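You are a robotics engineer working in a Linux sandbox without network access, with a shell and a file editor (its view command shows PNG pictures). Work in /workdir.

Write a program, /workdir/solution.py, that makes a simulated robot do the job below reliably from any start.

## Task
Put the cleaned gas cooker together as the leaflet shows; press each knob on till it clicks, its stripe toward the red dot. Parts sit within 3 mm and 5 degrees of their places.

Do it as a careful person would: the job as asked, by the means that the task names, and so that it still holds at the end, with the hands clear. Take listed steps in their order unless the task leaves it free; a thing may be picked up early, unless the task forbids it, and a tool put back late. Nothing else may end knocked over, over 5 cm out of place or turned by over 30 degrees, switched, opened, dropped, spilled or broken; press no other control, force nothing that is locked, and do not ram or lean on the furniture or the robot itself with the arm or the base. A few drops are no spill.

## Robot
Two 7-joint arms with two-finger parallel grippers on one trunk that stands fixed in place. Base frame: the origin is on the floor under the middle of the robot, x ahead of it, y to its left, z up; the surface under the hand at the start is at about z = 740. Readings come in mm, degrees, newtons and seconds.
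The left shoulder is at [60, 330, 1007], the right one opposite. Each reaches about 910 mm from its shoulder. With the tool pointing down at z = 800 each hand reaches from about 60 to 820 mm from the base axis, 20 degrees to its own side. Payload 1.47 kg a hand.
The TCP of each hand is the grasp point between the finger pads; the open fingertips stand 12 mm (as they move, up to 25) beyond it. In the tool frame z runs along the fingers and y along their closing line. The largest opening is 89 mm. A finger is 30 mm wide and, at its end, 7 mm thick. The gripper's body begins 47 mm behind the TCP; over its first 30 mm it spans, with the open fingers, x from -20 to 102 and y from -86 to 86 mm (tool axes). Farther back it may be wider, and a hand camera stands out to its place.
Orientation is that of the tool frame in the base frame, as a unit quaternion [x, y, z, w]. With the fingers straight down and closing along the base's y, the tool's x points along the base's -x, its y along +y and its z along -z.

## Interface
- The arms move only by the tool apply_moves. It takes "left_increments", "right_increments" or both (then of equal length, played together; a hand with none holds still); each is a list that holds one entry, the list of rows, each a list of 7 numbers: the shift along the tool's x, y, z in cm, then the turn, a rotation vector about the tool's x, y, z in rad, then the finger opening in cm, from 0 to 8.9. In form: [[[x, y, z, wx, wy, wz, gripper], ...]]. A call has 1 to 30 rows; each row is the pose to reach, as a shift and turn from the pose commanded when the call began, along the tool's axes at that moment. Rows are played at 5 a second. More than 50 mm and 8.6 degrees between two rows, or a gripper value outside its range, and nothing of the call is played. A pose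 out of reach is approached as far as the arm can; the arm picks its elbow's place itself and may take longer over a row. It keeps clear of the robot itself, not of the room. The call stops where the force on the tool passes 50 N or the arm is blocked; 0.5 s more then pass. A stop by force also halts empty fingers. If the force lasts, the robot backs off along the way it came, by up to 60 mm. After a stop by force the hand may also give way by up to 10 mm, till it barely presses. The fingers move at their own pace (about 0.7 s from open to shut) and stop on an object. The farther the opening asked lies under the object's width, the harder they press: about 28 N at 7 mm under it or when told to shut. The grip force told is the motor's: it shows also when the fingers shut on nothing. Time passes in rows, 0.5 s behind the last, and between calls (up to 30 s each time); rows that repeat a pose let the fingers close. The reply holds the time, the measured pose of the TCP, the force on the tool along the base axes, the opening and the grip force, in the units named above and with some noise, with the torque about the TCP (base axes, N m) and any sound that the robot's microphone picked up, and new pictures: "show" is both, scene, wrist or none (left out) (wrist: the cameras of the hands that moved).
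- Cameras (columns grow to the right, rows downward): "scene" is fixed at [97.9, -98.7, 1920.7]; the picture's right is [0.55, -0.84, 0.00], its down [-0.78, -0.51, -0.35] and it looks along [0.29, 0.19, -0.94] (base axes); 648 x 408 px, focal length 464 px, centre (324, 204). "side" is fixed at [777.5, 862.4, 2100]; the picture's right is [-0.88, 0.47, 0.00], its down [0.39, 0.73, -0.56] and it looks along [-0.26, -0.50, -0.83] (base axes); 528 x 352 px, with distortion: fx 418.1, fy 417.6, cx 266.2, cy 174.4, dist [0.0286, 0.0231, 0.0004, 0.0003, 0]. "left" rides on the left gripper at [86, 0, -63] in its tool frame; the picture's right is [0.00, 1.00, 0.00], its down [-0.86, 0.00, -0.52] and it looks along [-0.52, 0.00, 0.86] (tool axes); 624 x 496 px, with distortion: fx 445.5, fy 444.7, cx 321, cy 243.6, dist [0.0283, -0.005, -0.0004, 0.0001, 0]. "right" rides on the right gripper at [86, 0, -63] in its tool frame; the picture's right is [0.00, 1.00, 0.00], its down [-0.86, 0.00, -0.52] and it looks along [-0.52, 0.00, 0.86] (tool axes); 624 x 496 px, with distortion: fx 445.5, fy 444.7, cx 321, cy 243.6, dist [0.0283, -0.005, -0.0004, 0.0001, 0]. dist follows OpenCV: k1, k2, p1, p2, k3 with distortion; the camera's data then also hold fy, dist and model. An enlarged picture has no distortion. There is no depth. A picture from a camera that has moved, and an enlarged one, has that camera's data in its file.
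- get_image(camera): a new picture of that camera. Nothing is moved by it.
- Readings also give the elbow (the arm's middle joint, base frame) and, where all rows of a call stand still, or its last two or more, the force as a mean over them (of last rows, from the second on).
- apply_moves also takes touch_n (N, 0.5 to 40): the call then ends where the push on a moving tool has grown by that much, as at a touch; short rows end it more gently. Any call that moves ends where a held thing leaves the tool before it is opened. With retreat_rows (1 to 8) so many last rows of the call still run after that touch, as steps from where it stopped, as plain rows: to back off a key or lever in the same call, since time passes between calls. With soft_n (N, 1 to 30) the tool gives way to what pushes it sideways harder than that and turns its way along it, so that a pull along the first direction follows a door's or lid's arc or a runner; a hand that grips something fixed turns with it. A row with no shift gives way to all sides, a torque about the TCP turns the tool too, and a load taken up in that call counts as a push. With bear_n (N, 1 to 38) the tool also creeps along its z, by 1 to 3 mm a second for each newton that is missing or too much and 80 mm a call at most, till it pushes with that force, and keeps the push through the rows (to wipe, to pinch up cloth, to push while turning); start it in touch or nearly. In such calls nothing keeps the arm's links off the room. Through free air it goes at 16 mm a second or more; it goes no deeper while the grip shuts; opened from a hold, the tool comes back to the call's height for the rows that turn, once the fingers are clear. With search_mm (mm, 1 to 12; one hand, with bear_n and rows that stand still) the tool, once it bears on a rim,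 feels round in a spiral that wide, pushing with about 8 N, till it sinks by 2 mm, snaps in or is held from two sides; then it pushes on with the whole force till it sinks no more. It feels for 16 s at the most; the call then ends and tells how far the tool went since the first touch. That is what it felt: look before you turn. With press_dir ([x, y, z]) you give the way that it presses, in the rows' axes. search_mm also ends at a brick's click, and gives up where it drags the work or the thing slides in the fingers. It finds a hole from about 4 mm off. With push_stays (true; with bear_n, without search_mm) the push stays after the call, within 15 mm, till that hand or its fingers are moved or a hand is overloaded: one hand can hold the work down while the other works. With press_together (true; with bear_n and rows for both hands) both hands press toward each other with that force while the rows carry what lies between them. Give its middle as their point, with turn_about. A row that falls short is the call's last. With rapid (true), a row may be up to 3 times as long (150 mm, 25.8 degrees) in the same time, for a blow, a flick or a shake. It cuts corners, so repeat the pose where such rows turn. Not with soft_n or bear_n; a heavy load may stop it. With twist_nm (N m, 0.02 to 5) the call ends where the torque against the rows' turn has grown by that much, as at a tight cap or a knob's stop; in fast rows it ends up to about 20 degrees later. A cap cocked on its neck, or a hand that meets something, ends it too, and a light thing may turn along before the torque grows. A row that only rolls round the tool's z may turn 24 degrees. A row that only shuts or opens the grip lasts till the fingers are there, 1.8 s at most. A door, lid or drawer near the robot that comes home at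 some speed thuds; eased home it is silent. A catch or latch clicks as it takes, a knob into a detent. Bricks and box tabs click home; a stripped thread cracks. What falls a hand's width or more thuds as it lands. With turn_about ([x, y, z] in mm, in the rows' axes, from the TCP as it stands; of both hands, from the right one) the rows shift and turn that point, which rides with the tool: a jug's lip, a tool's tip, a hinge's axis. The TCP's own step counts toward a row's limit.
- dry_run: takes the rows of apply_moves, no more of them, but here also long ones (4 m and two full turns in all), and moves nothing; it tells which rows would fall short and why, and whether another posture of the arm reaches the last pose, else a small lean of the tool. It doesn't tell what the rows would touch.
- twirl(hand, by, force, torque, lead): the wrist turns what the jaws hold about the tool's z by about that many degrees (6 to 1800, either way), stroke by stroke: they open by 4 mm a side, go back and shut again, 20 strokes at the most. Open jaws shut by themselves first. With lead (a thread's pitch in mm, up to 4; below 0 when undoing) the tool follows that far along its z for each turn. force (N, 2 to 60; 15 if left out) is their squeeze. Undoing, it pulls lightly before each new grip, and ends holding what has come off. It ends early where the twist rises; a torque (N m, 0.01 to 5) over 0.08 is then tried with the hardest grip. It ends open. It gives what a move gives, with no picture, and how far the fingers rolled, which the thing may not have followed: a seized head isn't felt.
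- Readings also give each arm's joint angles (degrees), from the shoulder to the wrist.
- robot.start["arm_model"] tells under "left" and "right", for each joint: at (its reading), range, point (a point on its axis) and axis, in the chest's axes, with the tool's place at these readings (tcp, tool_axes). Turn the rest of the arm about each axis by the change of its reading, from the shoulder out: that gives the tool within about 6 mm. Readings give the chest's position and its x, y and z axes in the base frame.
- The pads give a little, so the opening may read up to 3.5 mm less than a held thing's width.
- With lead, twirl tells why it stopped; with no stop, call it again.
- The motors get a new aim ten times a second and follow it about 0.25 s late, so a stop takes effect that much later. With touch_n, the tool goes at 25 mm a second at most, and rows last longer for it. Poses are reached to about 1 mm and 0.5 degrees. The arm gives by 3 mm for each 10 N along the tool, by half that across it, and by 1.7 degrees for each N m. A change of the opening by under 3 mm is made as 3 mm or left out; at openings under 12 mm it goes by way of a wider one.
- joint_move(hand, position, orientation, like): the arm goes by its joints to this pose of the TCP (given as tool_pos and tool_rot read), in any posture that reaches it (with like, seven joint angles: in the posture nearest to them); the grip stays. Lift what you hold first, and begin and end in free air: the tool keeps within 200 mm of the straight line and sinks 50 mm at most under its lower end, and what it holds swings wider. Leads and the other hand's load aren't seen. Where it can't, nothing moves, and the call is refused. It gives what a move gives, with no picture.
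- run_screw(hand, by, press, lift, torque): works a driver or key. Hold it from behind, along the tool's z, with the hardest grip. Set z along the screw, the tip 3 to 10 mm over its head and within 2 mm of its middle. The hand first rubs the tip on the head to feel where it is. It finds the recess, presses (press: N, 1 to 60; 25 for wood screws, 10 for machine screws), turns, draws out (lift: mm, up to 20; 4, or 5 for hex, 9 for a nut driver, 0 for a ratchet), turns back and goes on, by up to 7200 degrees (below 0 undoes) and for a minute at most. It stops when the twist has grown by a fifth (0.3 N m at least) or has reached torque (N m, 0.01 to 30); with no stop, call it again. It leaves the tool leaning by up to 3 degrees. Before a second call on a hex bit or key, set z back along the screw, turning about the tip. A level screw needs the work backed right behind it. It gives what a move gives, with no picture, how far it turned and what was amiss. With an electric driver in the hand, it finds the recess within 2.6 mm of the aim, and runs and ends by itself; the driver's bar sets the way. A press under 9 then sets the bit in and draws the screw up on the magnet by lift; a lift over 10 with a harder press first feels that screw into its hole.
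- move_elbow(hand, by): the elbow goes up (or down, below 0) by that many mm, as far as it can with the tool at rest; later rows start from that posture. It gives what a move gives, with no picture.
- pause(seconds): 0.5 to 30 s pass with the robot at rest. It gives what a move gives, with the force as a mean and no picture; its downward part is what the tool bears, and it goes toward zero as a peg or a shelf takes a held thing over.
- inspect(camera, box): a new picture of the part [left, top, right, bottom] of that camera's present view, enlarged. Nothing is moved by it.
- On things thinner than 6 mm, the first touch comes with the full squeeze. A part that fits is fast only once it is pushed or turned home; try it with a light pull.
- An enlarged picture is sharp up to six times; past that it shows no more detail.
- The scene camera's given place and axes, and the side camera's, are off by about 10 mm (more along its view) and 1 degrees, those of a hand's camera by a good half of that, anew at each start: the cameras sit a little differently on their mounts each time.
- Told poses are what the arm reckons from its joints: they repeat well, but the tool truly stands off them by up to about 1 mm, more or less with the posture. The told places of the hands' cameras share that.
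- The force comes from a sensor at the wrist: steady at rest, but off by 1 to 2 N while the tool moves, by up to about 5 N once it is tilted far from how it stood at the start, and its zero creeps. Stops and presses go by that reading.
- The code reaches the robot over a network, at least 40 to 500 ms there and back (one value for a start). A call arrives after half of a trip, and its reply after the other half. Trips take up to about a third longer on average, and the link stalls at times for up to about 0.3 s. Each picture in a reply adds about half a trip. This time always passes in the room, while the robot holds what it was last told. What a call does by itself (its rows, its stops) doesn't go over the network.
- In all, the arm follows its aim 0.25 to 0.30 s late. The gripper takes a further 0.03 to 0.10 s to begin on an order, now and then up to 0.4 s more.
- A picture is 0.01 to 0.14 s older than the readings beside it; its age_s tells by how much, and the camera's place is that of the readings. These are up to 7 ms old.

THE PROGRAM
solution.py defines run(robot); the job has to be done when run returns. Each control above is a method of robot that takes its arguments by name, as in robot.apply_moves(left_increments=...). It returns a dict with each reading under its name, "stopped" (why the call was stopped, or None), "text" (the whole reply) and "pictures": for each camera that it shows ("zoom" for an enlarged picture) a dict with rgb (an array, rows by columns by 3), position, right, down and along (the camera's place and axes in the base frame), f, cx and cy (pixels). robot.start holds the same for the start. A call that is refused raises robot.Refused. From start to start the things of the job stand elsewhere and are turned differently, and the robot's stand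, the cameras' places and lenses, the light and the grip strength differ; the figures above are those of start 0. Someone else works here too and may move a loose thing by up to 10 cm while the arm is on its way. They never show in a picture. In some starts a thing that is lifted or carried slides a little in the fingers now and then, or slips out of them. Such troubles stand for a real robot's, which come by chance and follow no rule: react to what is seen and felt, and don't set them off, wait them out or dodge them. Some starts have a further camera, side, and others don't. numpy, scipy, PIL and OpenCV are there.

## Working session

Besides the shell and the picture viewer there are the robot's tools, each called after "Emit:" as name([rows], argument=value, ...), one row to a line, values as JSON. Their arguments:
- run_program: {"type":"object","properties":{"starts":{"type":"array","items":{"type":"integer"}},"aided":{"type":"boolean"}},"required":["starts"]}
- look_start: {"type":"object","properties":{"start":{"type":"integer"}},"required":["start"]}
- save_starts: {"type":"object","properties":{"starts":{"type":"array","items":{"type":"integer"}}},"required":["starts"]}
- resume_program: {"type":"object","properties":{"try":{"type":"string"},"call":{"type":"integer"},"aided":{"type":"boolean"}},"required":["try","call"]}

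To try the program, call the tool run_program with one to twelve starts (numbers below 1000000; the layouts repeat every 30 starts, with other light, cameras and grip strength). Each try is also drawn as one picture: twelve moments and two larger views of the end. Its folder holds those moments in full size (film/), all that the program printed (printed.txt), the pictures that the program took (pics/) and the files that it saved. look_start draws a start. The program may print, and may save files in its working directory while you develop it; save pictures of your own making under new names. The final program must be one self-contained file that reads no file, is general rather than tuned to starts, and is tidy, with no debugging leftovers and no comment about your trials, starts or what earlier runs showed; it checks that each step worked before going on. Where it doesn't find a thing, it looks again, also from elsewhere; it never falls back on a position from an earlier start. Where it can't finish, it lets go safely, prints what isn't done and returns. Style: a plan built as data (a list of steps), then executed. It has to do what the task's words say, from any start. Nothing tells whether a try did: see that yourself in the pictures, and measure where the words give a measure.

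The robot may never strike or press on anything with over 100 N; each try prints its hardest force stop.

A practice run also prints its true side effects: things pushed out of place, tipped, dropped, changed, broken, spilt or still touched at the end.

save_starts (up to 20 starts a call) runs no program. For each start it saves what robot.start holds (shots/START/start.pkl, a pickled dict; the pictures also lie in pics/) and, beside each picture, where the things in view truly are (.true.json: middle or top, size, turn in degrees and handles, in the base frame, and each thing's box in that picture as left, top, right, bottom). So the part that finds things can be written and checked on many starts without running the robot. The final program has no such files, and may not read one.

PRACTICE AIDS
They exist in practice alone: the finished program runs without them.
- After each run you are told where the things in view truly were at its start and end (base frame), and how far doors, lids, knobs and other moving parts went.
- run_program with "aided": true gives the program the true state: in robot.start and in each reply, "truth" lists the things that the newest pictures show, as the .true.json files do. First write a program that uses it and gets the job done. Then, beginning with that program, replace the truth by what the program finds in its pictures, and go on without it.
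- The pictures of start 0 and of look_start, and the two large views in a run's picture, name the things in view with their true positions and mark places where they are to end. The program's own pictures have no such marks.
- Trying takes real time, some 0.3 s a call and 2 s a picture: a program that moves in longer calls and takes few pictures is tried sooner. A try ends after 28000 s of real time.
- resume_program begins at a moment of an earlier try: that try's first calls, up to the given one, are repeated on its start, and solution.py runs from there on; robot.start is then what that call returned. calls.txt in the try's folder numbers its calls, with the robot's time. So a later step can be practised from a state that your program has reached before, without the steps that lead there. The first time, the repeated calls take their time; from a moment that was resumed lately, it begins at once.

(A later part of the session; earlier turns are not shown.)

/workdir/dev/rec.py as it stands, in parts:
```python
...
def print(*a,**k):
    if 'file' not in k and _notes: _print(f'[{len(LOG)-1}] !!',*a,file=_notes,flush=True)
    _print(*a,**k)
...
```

Emit:
run_program(starts=[20,21,22,23,24,25,26,27,28,29])

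```text
start 20: the program ran to its end; ended at 1140 s after 553 calls; force stops 0; side effects: none; picture: runs/037_start20/film.png
truly, at the start (base frame, mm): small drip bowl middle [405.0, 319.0, 747.0], turned -152.0 degrees; brass mixing tube middle [434.0, 193.0, 756.0], turned 81.0 degrees; small burner crown middle [423.0, -600.0, 753.0], turned 100.0 degrees; small burner cap middle [439.0, -485.0, 748.0], turned -97.0 degrees; pan support middle [585.0, 260.0, 770.0], turned -179.0 degrees; chrome knob ring middle [346.0, 117.0, 744.0], turned 42.0 degrees; large drip bowl middle [396.0, -348.0, 747.0], turned -72.0 degrees; brass mixing tube middle [306.0, -85.0, 756.0], turned 121.0 degrees; large burner crown middle [585.0, 411.0, 753.0], turned -22.0 degrees; large burner cap middle [393.0, 453.0, 748.0], turned -119.0 degrees; pan support middle [599.0, -405.0, 770.0], turned -129.0 degrees; chrome knob ring middle [340.0, -185.0, 744.0], turned -17.0 degrees; gas knob middle [360.0, -12.0, 753.0], turned -163.0 degrees; gas knob middle [383.0, -81.0, 753.0], turned -126.0 degrees; two-ring gas cooker middle [555.0, -50.0, 782.0], turned -90.0 degrees
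truly, at the end (base frame, mm): small drip bowl middle [573.0, 51.0, 813.0], turned -163.0 degrees; brass mixing tube middle [573.0, -150.0, 824.0], turned 44.0 degrees; small burner crown middle [573.0, 51.0, 830.0], turned -176.0 degrees; small burner cap middle [573.0, 50.0, 844.0], turned -37.0 degrees; pan support middle [572.0, 50.0, 832.0], turned -180.0 degrees; chrome knob ring middle [461.0, 50.0, 806.0], turned 66.0 degrees; large drip bowl middle [572.0, -150.0, 813.0], turned -29.0 degrees; brass mixing tube middle [573.0, 50.0, 824.0], turned -36.0 degrees; large burner crown middle [574.0, -150.0, 830.0], turned -67.0 degrees; large burner cap middle [573.0, -150.0, 844.0], turned 169.0 degrees; pan support middle [572.0, -149.0, 832.0], turned -90.0 degrees; chrome knob ring middle [461.0, -150.0, 806.0], turned -37.0 degrees; gas knob middle [461.0, 50.0, 824.0], turned -90.0 degrees; gas knob middle [461.0, -150.0, 824.0], turned -90.0 degrees
large drip bowl: stopped in row 9 (right hand): the held thing left the tool; the commanded pose is now the measured one
mixing tube: stopped in row 4 (right hand): the held thing left the tool; the commanded pose is now the measured one
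knob ring: stopped in row 13 (right hand): the held thing left the tool; the commanded pose is now the measured one

start 21: the program ran to its end; ended at 964 s after 435 calls; force stops 0; side effects: none; picture: runs/037_start21/film.png
truly, at the start (base frame, mm): small drip bowl middle [527.0, 395.0, 747.0], turned -20.0 degrees; brass mixing tube middle [494.0, 294.0, 756.0], turned 8.0 degrees; small burner crown middle [610.0, -453.0, 753.0], turned -106.0 degrees; small burner cap middle [469.0, -322.0, 748.0], turned -117.0 degrees; pan support middle [862.0, 478.0, 770.0], turned -132.0 degrees; chrome knob ring middle [485.0, 218.0, 744.0], turned -76.0 degrees; large drip bowl middle [524.0, -196.0, 747.0], turned -87.0 degrees; brass mixing tube middle [419.0, 134.0, 756.0], turned 168.0 degrees; large burner crown middle [681.0, 517.0, 753.0], turned -36.0 degrees; large burner cap middle [472.0, 597.0, 748.0], turned 84.0 degrees; pan support middle [702.0, -299.0, 770.0], turned 111.0 degrees; chrome knob ring middle [449.0, -39.0, 744.0], turned -77.0 degrees; gas knob middle [483.0, 146.0, 753.0], turned -132.0 degrees; gas knob middle [465.0, 63.0, 753.0], turned -22.0 degrees; two-ring gas cooker middle [655.0, 100.0, 782.0], turned -90.0 degrees
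truly, at the end (base frame, mm): small drip bowl middle [673.0, 199.0, 813.0], turned -45.0 degrees; brass mixing tube middle [674.0, 199.0, 824.0], turned -28.0 degrees; small burner crown middle [674.0, 200.0, 830.0], turned -52.0 degrees; small burner cap middle [673.0, 199.0, 844.0], turned 39.0 degrees; pan support middle [674.0, 200.0, 832.0], turned 180.0 degrees; chrome knob ring middle [561.0, 201.0, 806.0], turned 68.0 degrees; large drip bowl middle [672.0, 0.0, 813.0], turned -74.0 degrees; brass mixing tube middle [674.0, 0.0, 824.0], turned 131.0 degrees; large burner crown middle [673.0, -1.0, 830.0], turned -79.0 degrees; large burner cap middle [673.0, -1.0, 844.0], turned 23.0 degrees; pan support middle [673.0, -1.0, 832.0], turned 90.0 degrees; chrome knob ring middle [561.0, -1.0, 806.0], turned -35.0 degrees; gas knob middle [561.0, 200.0, 824.0], turned -90.0 degrees; gas knob middle [561.0, 0.0, 824.0], turned -91.0 degrees
knob ring: it is not where it was seen

start 22: the program ran to its end; ended at 800 s after 418 calls; force stops 0; side effects: none; picture: runs/037_start22/film.png
truly, at the start (base frame, mm): small drip bowl middle [383.0, 385.0, 747.0], turned -73.0 degrees; brass mixing tube middle [374.0, 281.0, 756.0], turned -92.0 degrees; small burner crown middle [648.0, -443.0, 753.0], turned -108.0 degrees; small burner cap middle [480.0, -379.0, 748.0], turned -48.0 degrees; pan support middle [563.0, 348.0, 770.0], turned 5.0 degrees; chrome knob ring middle [358.0, 191.0, 744.0], turned -82.0 degrees; large drip bowl middle [412.0, -260.0, 747.0], turned -86.0 degrees; brass mixing tube middle [343.0, -135.0, 756.0], turned -87.0 degrees; large burner crown middle [469.0, 542.0, 753.0], turned 118.0 degrees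; large burner cap middle [637.0, 514.0, 748.0], turned -123.0 degrees; pan support middle [641.0, -257.0, 770.0], turned 95.0 degrees; chrome knob ring middle [363.0, -55.0, 744.0], turned 49.0 degrees; gas knob middle [358.0, 99.0, 753.0], turned 45.0 degrees; gas knob middle [370.0, 30.0, 753.0], turned 57.0 degrees; two-ring gas cooker middle [555.0, 50.0, 782.0], turned -90.0 degrees
truly, at the end (base frame, mm): small drip bowl middle [573.0, 151.0, 813.0], turned -126.0 degrees; brass mixing tube middle [573.0, 150.0, 824.0], turned -104.0 degrees; small burner crown middle [573.0, 151.0, 830.0], turned -64.0 degrees; small burner cap middle [573.0, 151.0, 844.0], turned 12.0 degrees; pan support middle [572.0, 150.0, 832.0], turned 0.0 degrees; chrome knob ring middle [461.0, 150.0, 806.0], turned -47.0 degrees; large drip bowl middle [574.0, -49.0, 813.0], turned -63.0 degrees; brass mixing tube middle [573.0, -49.0, 824.0], turned -99.0 degrees; large burner crown middle [573.0, -49.0, 830.0], turned 56.0 degrees; large burner cap middle [573.0, -50.0, 844.0], turned -171.0 degrees; pan support middle [572.0, -49.0, 832.0], turned 90.0 degrees; chrome knob ring middle [461.0, -49.0, 806.0], turned 26.0 degrees; gas knob middle [461.0, 150.0, 824.0], turned -90.0 degrees; gas knob middle [461.0, -50.0, 824.0], turned -90.0 degrees
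small drip bowl: it is not where it was seen

start 23: the program ran to its end; ended at 1136 s after 547 calls; force stops 0; side effects: none; picture: runs/037_start23/film.png
truly, at the start (base frame, mm): small drip bowl middle [516.0, 287.0, 747.0], turned 91.0 degrees; brass mixing tube middle [490.0, 203.0, 756.0], turned 76.0 degrees; small burner crown middle [560.0, -498.0, 753.0], turned -50.0 degrees; small burner cap middle [451.0, -526.0, 748.0], turned 166.0 degrees; pan support middle [715.0, 292.0, 770.0], turned -90.0 degrees; chrome knob ring middle [441.0, 128.0, 744.0], turned 86.0 degrees; large drip bowl middle [489.0, -347.0, 747.0], turned 173.0 degrees; brass mixing tube middle [405.0, -173.0, 756.0], turned -61.0 degrees; large burner crown middle [471.0, 465.0, 753.0], turned -65.0 degrees; large burner cap middle [649.0, 480.0, 748.0], turned 91.0 degrees; pan support middle [682.0, -349.0, 770.0], turned -99.0 degrees; chrome knob ring middle [471.0, -192.0, 744.0], turned -89.0 degrees; gas knob middle [476.0, 25.0, 753.0], turned -179.0 degrees; gas knob middle [455.0, -35.0, 753.0], turned -6.0 degrees; two-ring gas cooker middle [655.0, 0.0, 782.0], turned -90.0 degrees
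truly, at the end (base frame, mm): small drip bowl middle [674.0, 100.0, 813.0], turned 67.0 degrees; brass mixing tube middle [673.0, -100.0, 824.0], turned 53.0 degrees; small burner crown middle [673.0, 100.0, 830.0], turned 11.0 degrees; small burner cap middle [674.0, 101.0, 844.0], turned -134.0 degrees; pan support middle [672.0, 101.0, 832.0], turned -90.0 degrees; chrome knob ring middle [561.0, 100.0, 806.0], turned 97.0 degrees; large drip bowl middle [672.0, -100.0, 813.0], turned -151.0 degrees; large burner crown middle [673.0, -100.0, 830.0], turned -113.0 degrees; large burner cap middle [674.0, -99.0, 844.0], turned 43.0 degrees; pan support middle [672.0, -101.0, 832.0], turned -90.0 degrees; chrome knob ring middle [562.0, -99.0, 806.0], turned -101.0 degrees; gas knob middle [561.0, 100.0, 824.0], turned -90.0 degrees; gas knob middle [561.0, -100.0, 824.0], turned -90.0 degrees
large drip bowl: stopped in row 18 (right hand): the held thing left the tool; the commanded pose is now the measured one
mixing tube: stopped in row 9 (right hand): the held thing left the tool; the commanded pose is now the measured one

start 24: the program ran to its end; ended at 906 s after 435 calls; force stops 0; side effects: none; picture: runs/037_start24/film.png
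truly, at the start (base frame, mm): small drip bowl middle [555.0, 343.0, 747.0], turned -56.0 degrees; brass mixing tube middle [412.0, 206.0, 756.0], turned -130.0 degrees; small burner crown middle [474.0, -475.0, 753.0], turned -159.0 degrees; small burner cap middle [596.0, -494.0, 748.0], turned 53.0 degrees; pan support middle [760.0, 323.0, 770.0], turned -168.0 degrees; chrome knob ring middle [436.0, 108.0, 744.0], turned -98.0 degrees; large drip bowl middle [455.0, -319.0, 747.0], turned 177.0 degrees; brass mixing tube middle [424.0, -196.0, 756.0], turned 47.0 degrees; large burner crown middle [642.0, 499.0, 753.0], turned 164.0 degrees; large burner cap middle [488.0, 553.0, 748.0], turned -37.0 degrees; pan support middle [737.0, -364.0, 770.0], turned 101.0 degrees; chrome knob ring middle [407.0, -128.0, 744.0], turned -41.0 degrees; gas knob middle [428.0, 30.0, 753.0], turned -141.0 degrees; gas knob middle [415.0, -41.0, 753.0], turned -18.0 degrees; two-ring gas cooker middle [605.0, 0.0, 782.0], turned -90.0 degrees
truly, at the end (base frame, mm): small drip bowl middle [622.0, 100.0, 813.0], turned -82.0 degrees; brass mixing tube middle [623.0, 100.0, 824.0], turned -129.0 degrees; small burner crown middle [623.0, 101.0, 830.0], turned -105.0 degrees; small burner cap middle [624.0, 101.0, 844.0], turned 100.0 degrees; pan support middle [623.0, 101.0, 832.0], turned 180.0 degrees; chrome knob ring middle [512.0, 101.0, 806.0], turned 107.0 degrees; large drip bowl middle [624.0, -99.0, 813.0], turned -147.0 degrees; brass mixing tube middle [624.0, -99.0, 824.0], turned 48.0 degrees; large burner crown middle [624.0, -100.0, 830.0], turned 112.0 degrees; large burner cap middle [624.0, -100.0, 844.0], turned -96.0 degrees; pan support middle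 [623.0, -99.0, 832.0], turned 90.0 degrees; chrome knob ring middle [511.0, -99.0, 806.0], turned -64.0 degrees; gas knob middle [511.0, 100.0, 824.0], turned -90.0 degrees; gas knob middle [511.0, -100.0, 824.0], turned -90.0 degrees

start 25: the program ran to its end; ended at 771 s after 428 calls; force stops 0; side effects: none; picture: runs/037_start25/film.png
truly, at the start (base frame, mm): small drip bowl middle [395.0, 422.0, 747.0], turned 2.0 degrees; brass mixing tube middle [280.0, 411.0, 756.0], turned 178.0 degrees; small burner crown middle [590.0, -105.0, 753.0], turned -30.0 degrees; small burner cap middle [327.0, -312.0, 748.0], turned 71.0 degrees; pan support middle [601.0, 486.0, 770.0], turned -154.0 degrees; chrome knob ring middle [325.0, 222.0, 744.0], turned -111.0 degrees; large drip bowl middle [336.0, -142.0, 747.0], turned -82.0 degrees; brass mixing tube middle [411.0, -298.0, 756.0], turned 118.0 degrees; large burner crown middle [455.0, 648.0, 753.0], turned -122.0 degrees; large burner cap middle [325.0, 571.0, 748.0], turned -56.0 degrees; pan support middle [551.0, -282.0, 770.0], turned 117.0 degrees; chrome knob ring middle [304.0, 28.0, 744.0], turned -100.0 degrees; gas knob middle [321.0, 156.0, 753.0], turned -92.0 degrees; gas knob middle [327.0, 93.0, 753.0], turned 6.0 degrees; two-ring gas cooker middle [505.0, 150.0, 782.0], turned -90.0 degrees; gas cooker leaflet middle [804.0, 23.0, 873.0], turned -90.0 degrees
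truly, at the end (base frame, mm): small drip bowl middle [523.0, 251.0, 813.0], turned -34.0 degrees; brass mixing tube middle [523.0, 251.0, 824.0], turned 159.0 degrees; small burner crown middle [523.0, 251.0, 830.0], turned 13.0 degrees; small burner cap middle [523.0, 251.0, 844.0], turned 131.0 degrees; pan support middle [522.0, 251.0, 832.0], turned 180.0 degrees; chrome knob ring middle [411.0, 250.0, 806.0], turned -87.0 degrees; large drip bowl middle [524.0, 51.0, 813.0], turned -82.0 degrees; brass mixing tube middle [523.0, 51.0, 824.0], turned 154.0 degrees; large burner crown middle [523.0, 50.0, 830.0], turned 169.0 degrees; large burner cap middle [523.0, 50.0, 844.0], turned -140.0 degrees; pan support middle [522.0, 51.0, 832.0], turned 90.0 degrees; chrome knob ring middle [411.0, 51.0, 806.0], turned -52.0 degrees; gas knob middle [411.0, 250.0, 824.0], turned -90.0 degrees; gas knob middle [411.0, 50.0, 824.0], turned -90.0 degrees
mixing tube: stopped in row 7 (left hand): the held thing left the tool; the commanded pose is now the measured one

start 26: the program ran to its end; ended at 878 s after 395 calls; force stops 0; side effects: none; picture: runs/037_start26/film.png
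truly, at the start (base frame, mm): small drip bowl middle [483.0, 482.0, 747.0], turned -63.0 degrees; brass mixing tube middle [374.0, 517.0, 756.0], turned 84.0 degrees; small burner crown middle [535.0, -345.0, 753.0], turned -57.0 degrees; small burner cap middle [322.0, -312.0, 748.0], turned 134.0 degrees; pan support middle [674.0, 480.0, 770.0], turned -68.0 degrees; chrome knob ring middle [356.0, 329.0, 744.0], turned -129.0 degrees; large drip bowl middle [388.0, -141.0, 747.0], turned -93.0 degrees; brass mixing tube middle [430.0, -243.0, 756.0], turned -117.0 degrees; large burner crown middle [531.0, 649.0, 753.0], turned -148.0 degrees; large burner cap middle [385.0, 659.0, 748.0], turned -46.0 degrees; pan support middle [653.0, -191.0, 770.0], turned 152.0 degrees; chrome knob ring middle [354.0, 78.0, 744.0], turned 105.0 degrees; gas knob middle [365.0, 162.0, 753.0], turned -165.0 degrees; gas knob middle [372.0, 228.0, 753.0], turned -174.0 degrees; two-ring gas cooker middle [555.0, 150.0, 782.0], turned -90.0 degrees
truly, at the end (base frame, mm): small drip bowl middle [573.0, 249.0, 813.0], turned -100.0 degrees; brass mixing tube middle [573.0, 250.0, 824.0], turned 35.0 degrees; small burner crown middle [573.0, 250.0, 830.0], turned -1.0 degrees; small burner cap middle [573.0, 250.0, 844.0], turned -166.0 degrees; pan support middle [572.0, 249.0, 832.0], turned -90.0 degrees; chrome knob ring middle [461.0, 250.0, 806.0], turned -141.0 degrees; large drip bowl middle [574.0, 50.0, 813.0], turned -80.0 degrees; brass mixing tube middle [573.0, 50.0, 824.0], turned -94.0 degrees; large burner crown middle [573.0, 50.0, 830.0], turned 146.0 degrees; large burner cap middle [573.0, 49.0, 844.0], turned -119.0 degrees; pan support middle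 [572.0, 50.0, 832.0], turned -180.0 degrees; chrome knob ring middle [460.0, 50.0, 806.0], turned 129.0 degrees; gas knob middle [461.0, 50.0, 824.0], turned -90.0 degrees; gas knob middle [461.0, 250.0, 824.0], turned -90.0 degrees

start 27: the program ran to its end; ended at 1059 s after 533 calls; force stops 0; side effects: none; picture: runs/037_start27/film.png
truly, at the start (base frame, mm): small drip bowl middle [477.0, 351.0, 747.0], turned -90.0 degrees; brass mixing tube middle [386.0, 268.0, 756.0], turned 166.0 degrees; small burner crown middle [596.0, -413.0, 753.0], turned 94.0 degrees; small burner cap middle [449.0, -518.0, 748.0], turned -23.0 degrees; pan support middle [655.0, 445.0, 770.0], turned 25.0 degrees; chrome knob ring middle [407.0, -4.0, 744.0], turned -160.0 degrees; large drip bowl middle [432.0, -323.0, 747.0], turned -89.0 degrees; brass mixing tube middle [590.0, -283.0, 756.0], turned -102.0 degrees; large burner crown middle [497.0, 512.0, 753.0], turned 130.0 degrees; large burner cap middle [393.0, 536.0, 748.0], turned -30.0 degrees; pan support middle [741.0, -322.0, 770.0], turned 85.0 degrees; chrome knob ring middle [420.0, -111.0, 744.0], turned -62.0 degrees; gas knob middle [424.0, 123.0, 753.0], turned 40.0 degrees; gas knob middle [511.0, 258.0, 753.0], turned -13.0 degrees; two-ring gas cooker middle [605.0, 0.0, 782.0], turned -90.0 degrees
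truly, at the end (base frame, mm): small drip bowl middle [624.0, 100.0, 813.0], turned -159.0 degrees; brass mixing tube middle [623.0, 100.0, 824.0], turned 170.0 degrees; small burner crown middle [623.0, 100.0, 830.0], turned 141.0 degrees; small burner cap middle [622.0, 100.0, 844.0], turned 42.0 degrees; pan support middle [622.0, 101.0, 832.0], turned 0.0 degrees; chrome knob ring middle [510.0, 99.0, 806.0], turned -124.0 degrees; large drip bowl middle [623.0, -100.0, 813.0], turned -53.0 degrees; brass mixing tube middle [623.0, -100.0, 824.0], turned -78.0 degrees; large burner crown middle [623.0, -100.0, 830.0], turned 79.0 degrees; large burner cap middle [623.0, -100.0, 844.0], turned -101.0 degrees; pan support middle [622.0, -100.0, 832.0], turned 90.0 degrees; chrome knob ring middle [511.0, -100.0, 806.0], turned -86.0 degrees; gas knob middle [511.0, 100.0, 824.0], turned -90.0 degrees; gas knob middle [511.0, -100.0, 824.0], turned -90.0 degrees
small drip bowl: stopped in row 8 (left hand): the held thing left the tool; the commanded pose is now the measured one
mixing tube: it is not where it was seen
large burner crown: stopped in row 5 (left hand): the held thing left the tool; the commanded pose is now the measured one
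knob: it is not where it was seen

start 28: the program ran to its end; ended at 954 s after 447 calls; force stops 0; side effects: none; picture: runs/037_start28/film.png
truly, at the start (base frame, mm): small drip bowl middle [510.0, 400.0, 747.0], turned -90.0 degrees; brass mixing tube middle [539.0, 541.0, 756.0], turned 63.0 degrees; small burner crown middle [529.0, -360.0, 753.0], turned 139.0 degrees; small burner cap middle [530.0, -450.0, 748.0], turned 48.0 degrees; pan support middle [682.0, 459.0, 770.0], turned 60.0 degrees; chrome knob ring middle [469.0, 257.0, 744.0], turned 64.0 degrees; large drip bowl middle [522.0, -184.0, 747.0], turned 179.0 degrees; brass mixing tube middle [420.0, 79.0, 756.0], turned 118.0 degrees; large burner crown middle [462.0, 559.0, 753.0], turned -160.0 degrees; large burner cap middle [540.0, 649.0, 748.0], turned -5.0 degrees; pan support middle [749.0, -277.0, 770.0], turned -123.0 degrees; chrome knob ring middle [437.0, -20.0, 744.0], turned 0.0 degrees; gas knob middle [455.0, 145.0, 753.0], turned -176.0 degrees; gas knob middle [482.0, 73.0, 753.0], turned -171.0 degrees; two-ring gas cooker middle [655.0, 100.0, 782.0], turned -90.0 degrees
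truly, at the end (base frame, mm): small drip bowl middle [673.0, 200.0, 813.0], turned -114.0 degrees; brass mixing tube middle [673.0, 200.0, 824.0], turned 32.0 degrees; small burner crown middle [673.0, 200.0, 830.0], turned 180.0 degrees; small burner cap middle [672.0, 200.0, 844.0], turned -143.0 degrees; pan support middle [674.0, 200.0, 832.0], turned 90.0 degrees; chrome knob ring middle [561.0, 200.0, 806.0], turned 64.0 degrees; large drip bowl middle [672.0, 0.0, 813.0], turned -169.0 degrees; brass mixing tube middle [672.0, -1.0, 824.0], turned 130.0 degrees; large burner crown middle [673.0, -1.0, 830.0], turned 146.0 degrees; large burner cap middle [673.0, -1.0, 844.0], turned -66.0 degrees; pan support middle [673.0, 0.0, 832.0], turned -90.0 degrees; chrome knob ring middle [561.0, 0.0, 806.0], turned -25.0 degrees; gas knob middle [561.0, 200.0, 824.0], turned -90.0 degrees; gas knob middle [561.0, 0.0, 824.0], turned -90.0 degrees
large burner crown: the fingers met something on their way down

start 29: the program ran to its end; ended at 771 s after 418 calls; force stops 0; side effects: none; picture: runs/037_start29/film.png
truly, at the start (base frame, mm): small drip bowl middle [371.0, 262.0, 747.0], turned -115.0 degrees; brass mixing tube middle [574.0, 317.0, 756.0], turned -14.0 degrees; small burner crown middle [465.0, -565.0, 753.0], turned 106.0 degrees; small burner cap middle [364.0, -464.0, 748.0], turned 174.0 degrees; pan support middle [756.0, 265.0, 770.0], turned -176.0 degrees; chrome knob ring middle [366.0, 139.0, 744.0], turned 62.0 degrees; large drip bowl middle [502.0, -368.0, 747.0], turned -97.0 degrees; brass mixing tube middle [345.0, -247.0, 756.0], turned 123.0 degrees; large burner crown middle [491.0, 385.0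, 753.0], turned -95.0 degrees; large burner cap middle [356.0, 454.0, 748.0], turned -175.0 degrees; pan support middle [727.0, -381.0, 770.0], turned 34.0 degrees; chrome knob ring middle [333.0, -165.0, 744.0], turned 65.0 degrees; gas knob middle [375.0, 20.0, 753.0], turned 86.0 degrees; gas knob middle [376.0, -78.0, 753.0], turned -31.0 degrees; two-ring gas cooker middle [555.0, -50.0, 782.0], turned -90.0 degrees
truly, at the end (base frame, mm): small drip bowl middle [574.0, 51.0, 813.0], turned -127.0 degrees; brass mixing tube middle [573.0, 50.0, 824.0], turned -38.0 degrees; small burner crown middle [572.0, 50.0, 830.0], turned -180.0 degrees; small burner cap middle [572.0, 49.0, 844.0], turned -125.0 degrees; pan support middle [573.0, 51.0, 832.0], turned -180.0 degrees; chrome knob ring middle [461.0, 51.0, 806.0], turned 86.0 degrees; large drip bowl middle [574.0, -149.0, 813.0], turned -62.0 degrees; brass mixing tube middle [573.0, -150.0, 824.0], turned 135.0 degrees; large burner crown middle [573.0, -150.0, 830.0], turned -147.0 degrees; large burner cap middle [573.0, -150.0, 844.0], turned 113.0 degrees; pan support middle [573.0, -150.0, 832.0], turned 0.0 degrees; chrome knob ring middle [461.0, -150.0, 806.0], turned 40.0 degrees; gas knob middle [461.0, 50.0, 824.0], turned -90.0 degrees; gas knob middle [461.0, -150.0, 824.0], turned -90.0 degrees
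```

```bash
cd /workdir; ls runs/037_start23/pics | grep -c png; ls runs/037_start23/pics | head -4; head -5 runs/037_start23/calls.txt; for s in 20 21 22 23 24 25 26 27 28 29; do echo -n "$s: bear $(grep -c bear_n runs/037_start$s/calls.txt) click $(grep -c -i click runs/037_start$s/calls.txt); "; done; python3 - <<'E'
import cv2,glob,numpy as np
fs=sorted(glob.glob('runs/037_start23/pics/*.png'))
ims=[]
for i in range(44,68):
    a=cv2.resize(cv2.imread(fs[i]),(260,207),interpolation=cv2.INTER_AREA);cv2.putText(a,fs[i].split('/')[-1][:-4],(3,14),0,0.5,(0,255,0),1);ims.append(a)
cv2.imwrite('v/a.png',np.vstack([np.hstack(ims[i:i+6]) for i in range(0,24,6)]))
ims=[]
for s in range(20,30):
    a=cv2.resize(cv2.imread(sorted(glob.glob(f'runs/037_start{s}/film/*.png'))[-1]),(480,300),interpolation=cv2.INTER_AREA);cv2.putText(a,str(s),(3,20),0,0.7,(0,255,0),2);ims.append(a)
ims+=[ims[0]*0]*2
cv2.imwrite('v/b.png',np.vstack([np.hstack(ims[i:i+3]) for i in range(0,12,3)]))
E
```

```text
114
000_left.json
000_left.png
000_right.json
000_right.png
1 0.1 s dry_run
2 6.8 s apply_moves
3 9.1 s apply_moves
4 10.9 s joint_move
5 11.1 s dry_run
20: bear 0 click 0; 21: bear 0 click 0; 22: bear 0 click 0; 23: bear 0 click 0; 24: bear 0 click 0; 25: bear 0 click 0; 26: bear 0 click 0; 27: bear 0 click 0; 28: bear 0 click 0; 29: bear 0 click 0; 
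```

View /workdir/v/a.png

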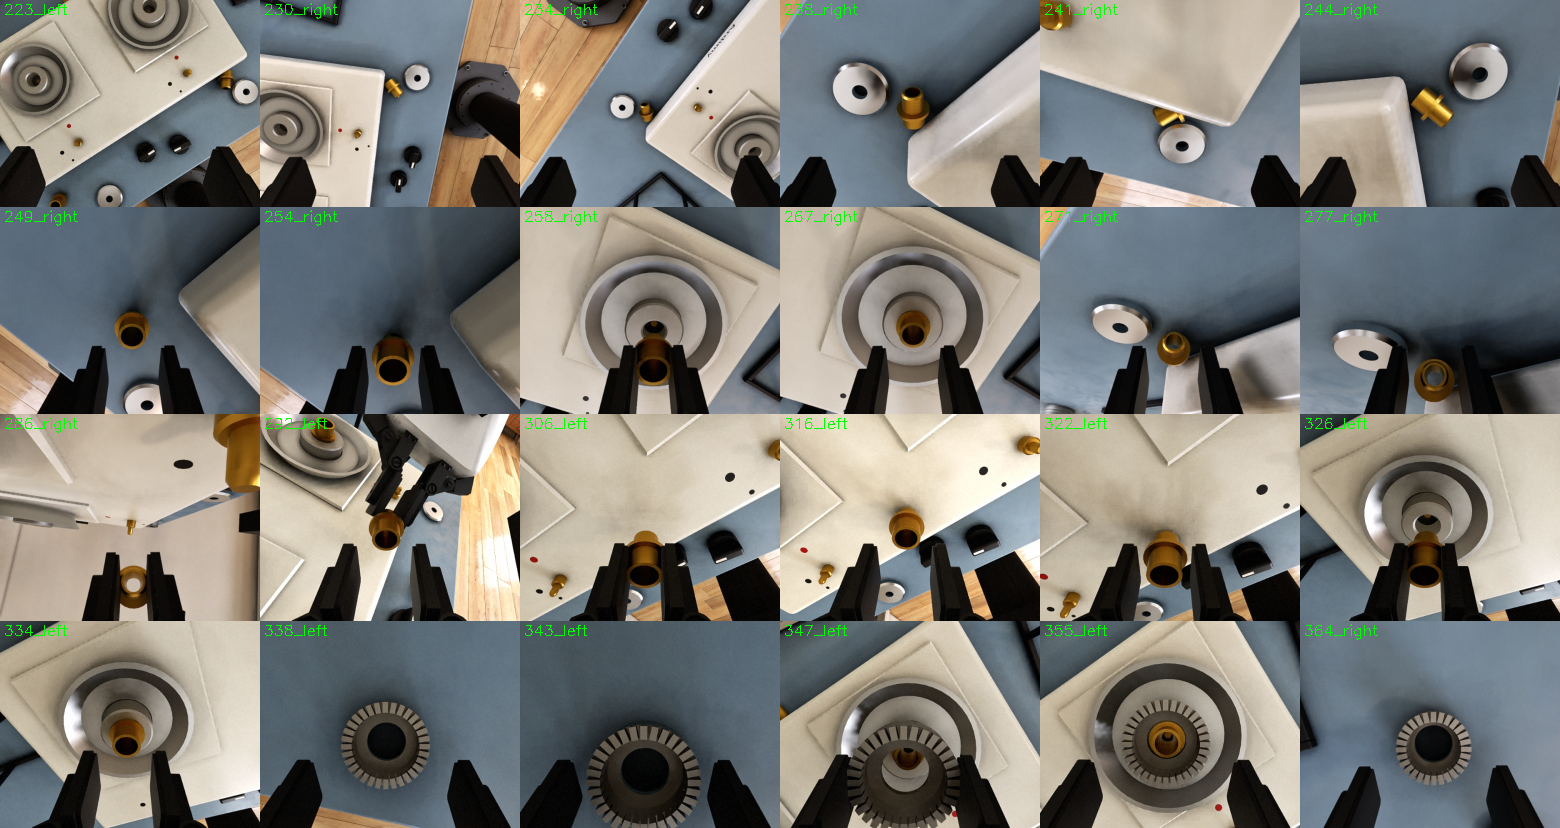

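View /workdir/v/b.png

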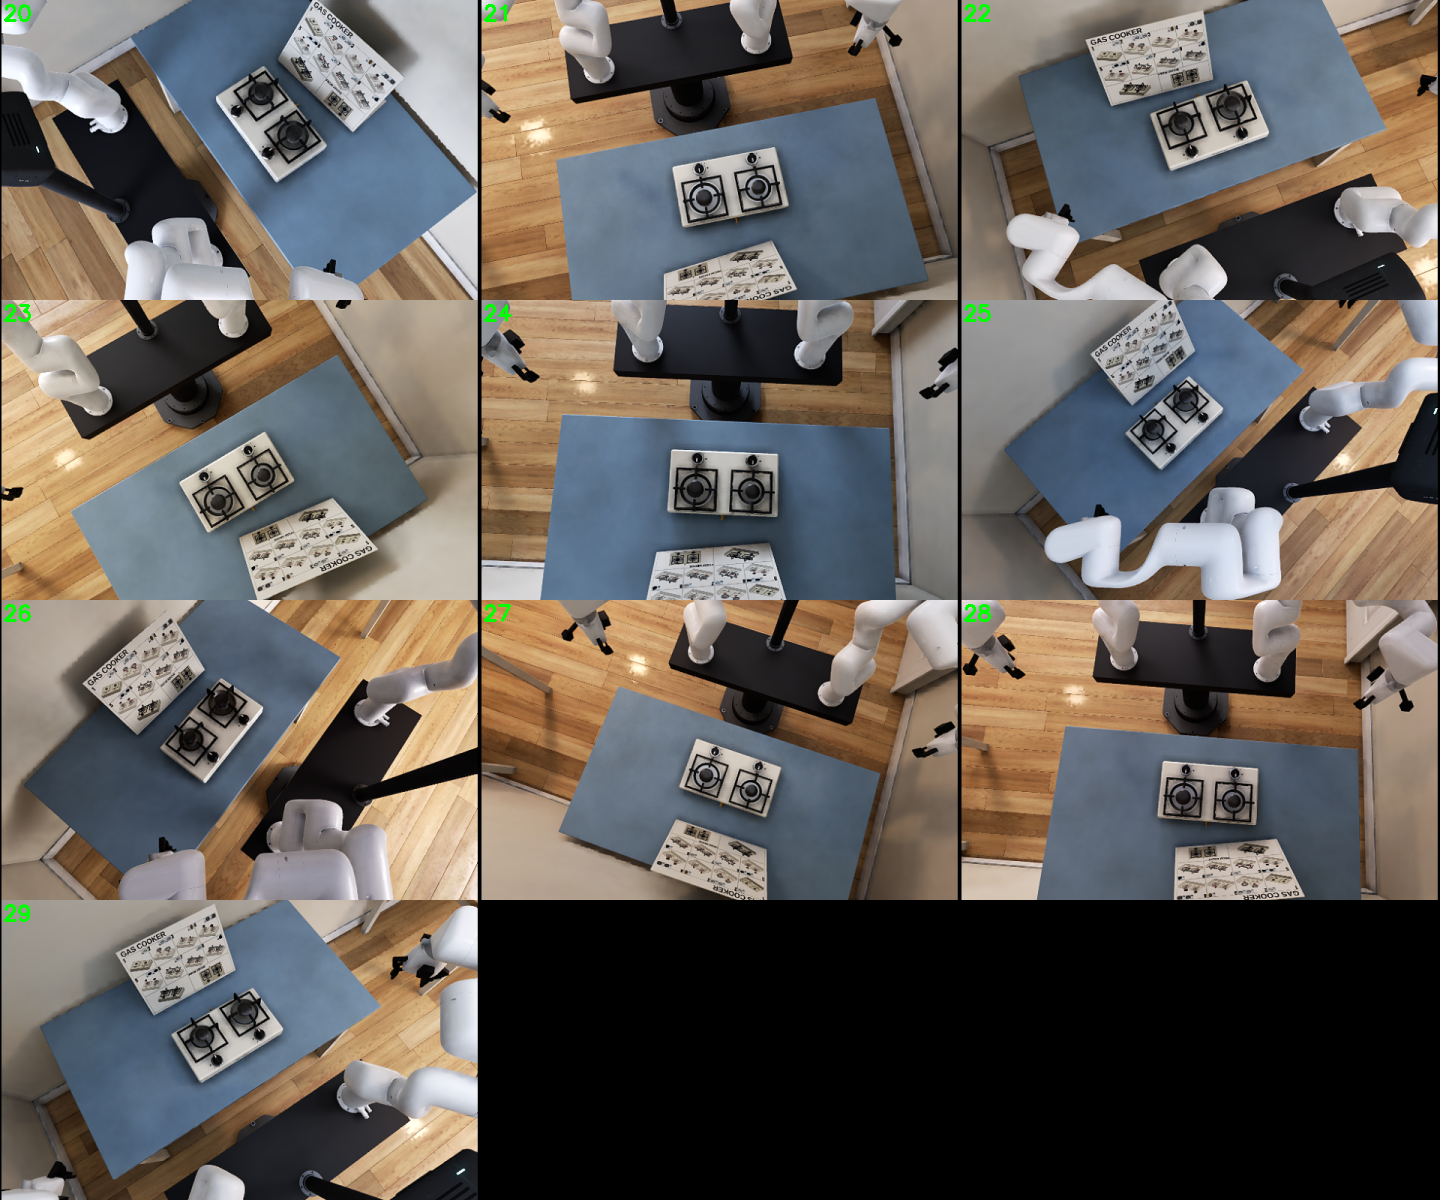

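```bash
cd /workdir && md5sum solution.py && wc -l solution.py && python3 -c "import ast;ast.parse(open('solution.py').read());print('parses')" && grep -nE "open\(|truth|pickle|imwrite|imread|np\.load|np\.save" solution.py | head
```

```text
b427f5f935710dee0c25264c65692e9e  solution.py
1734 solution.py
parses
```

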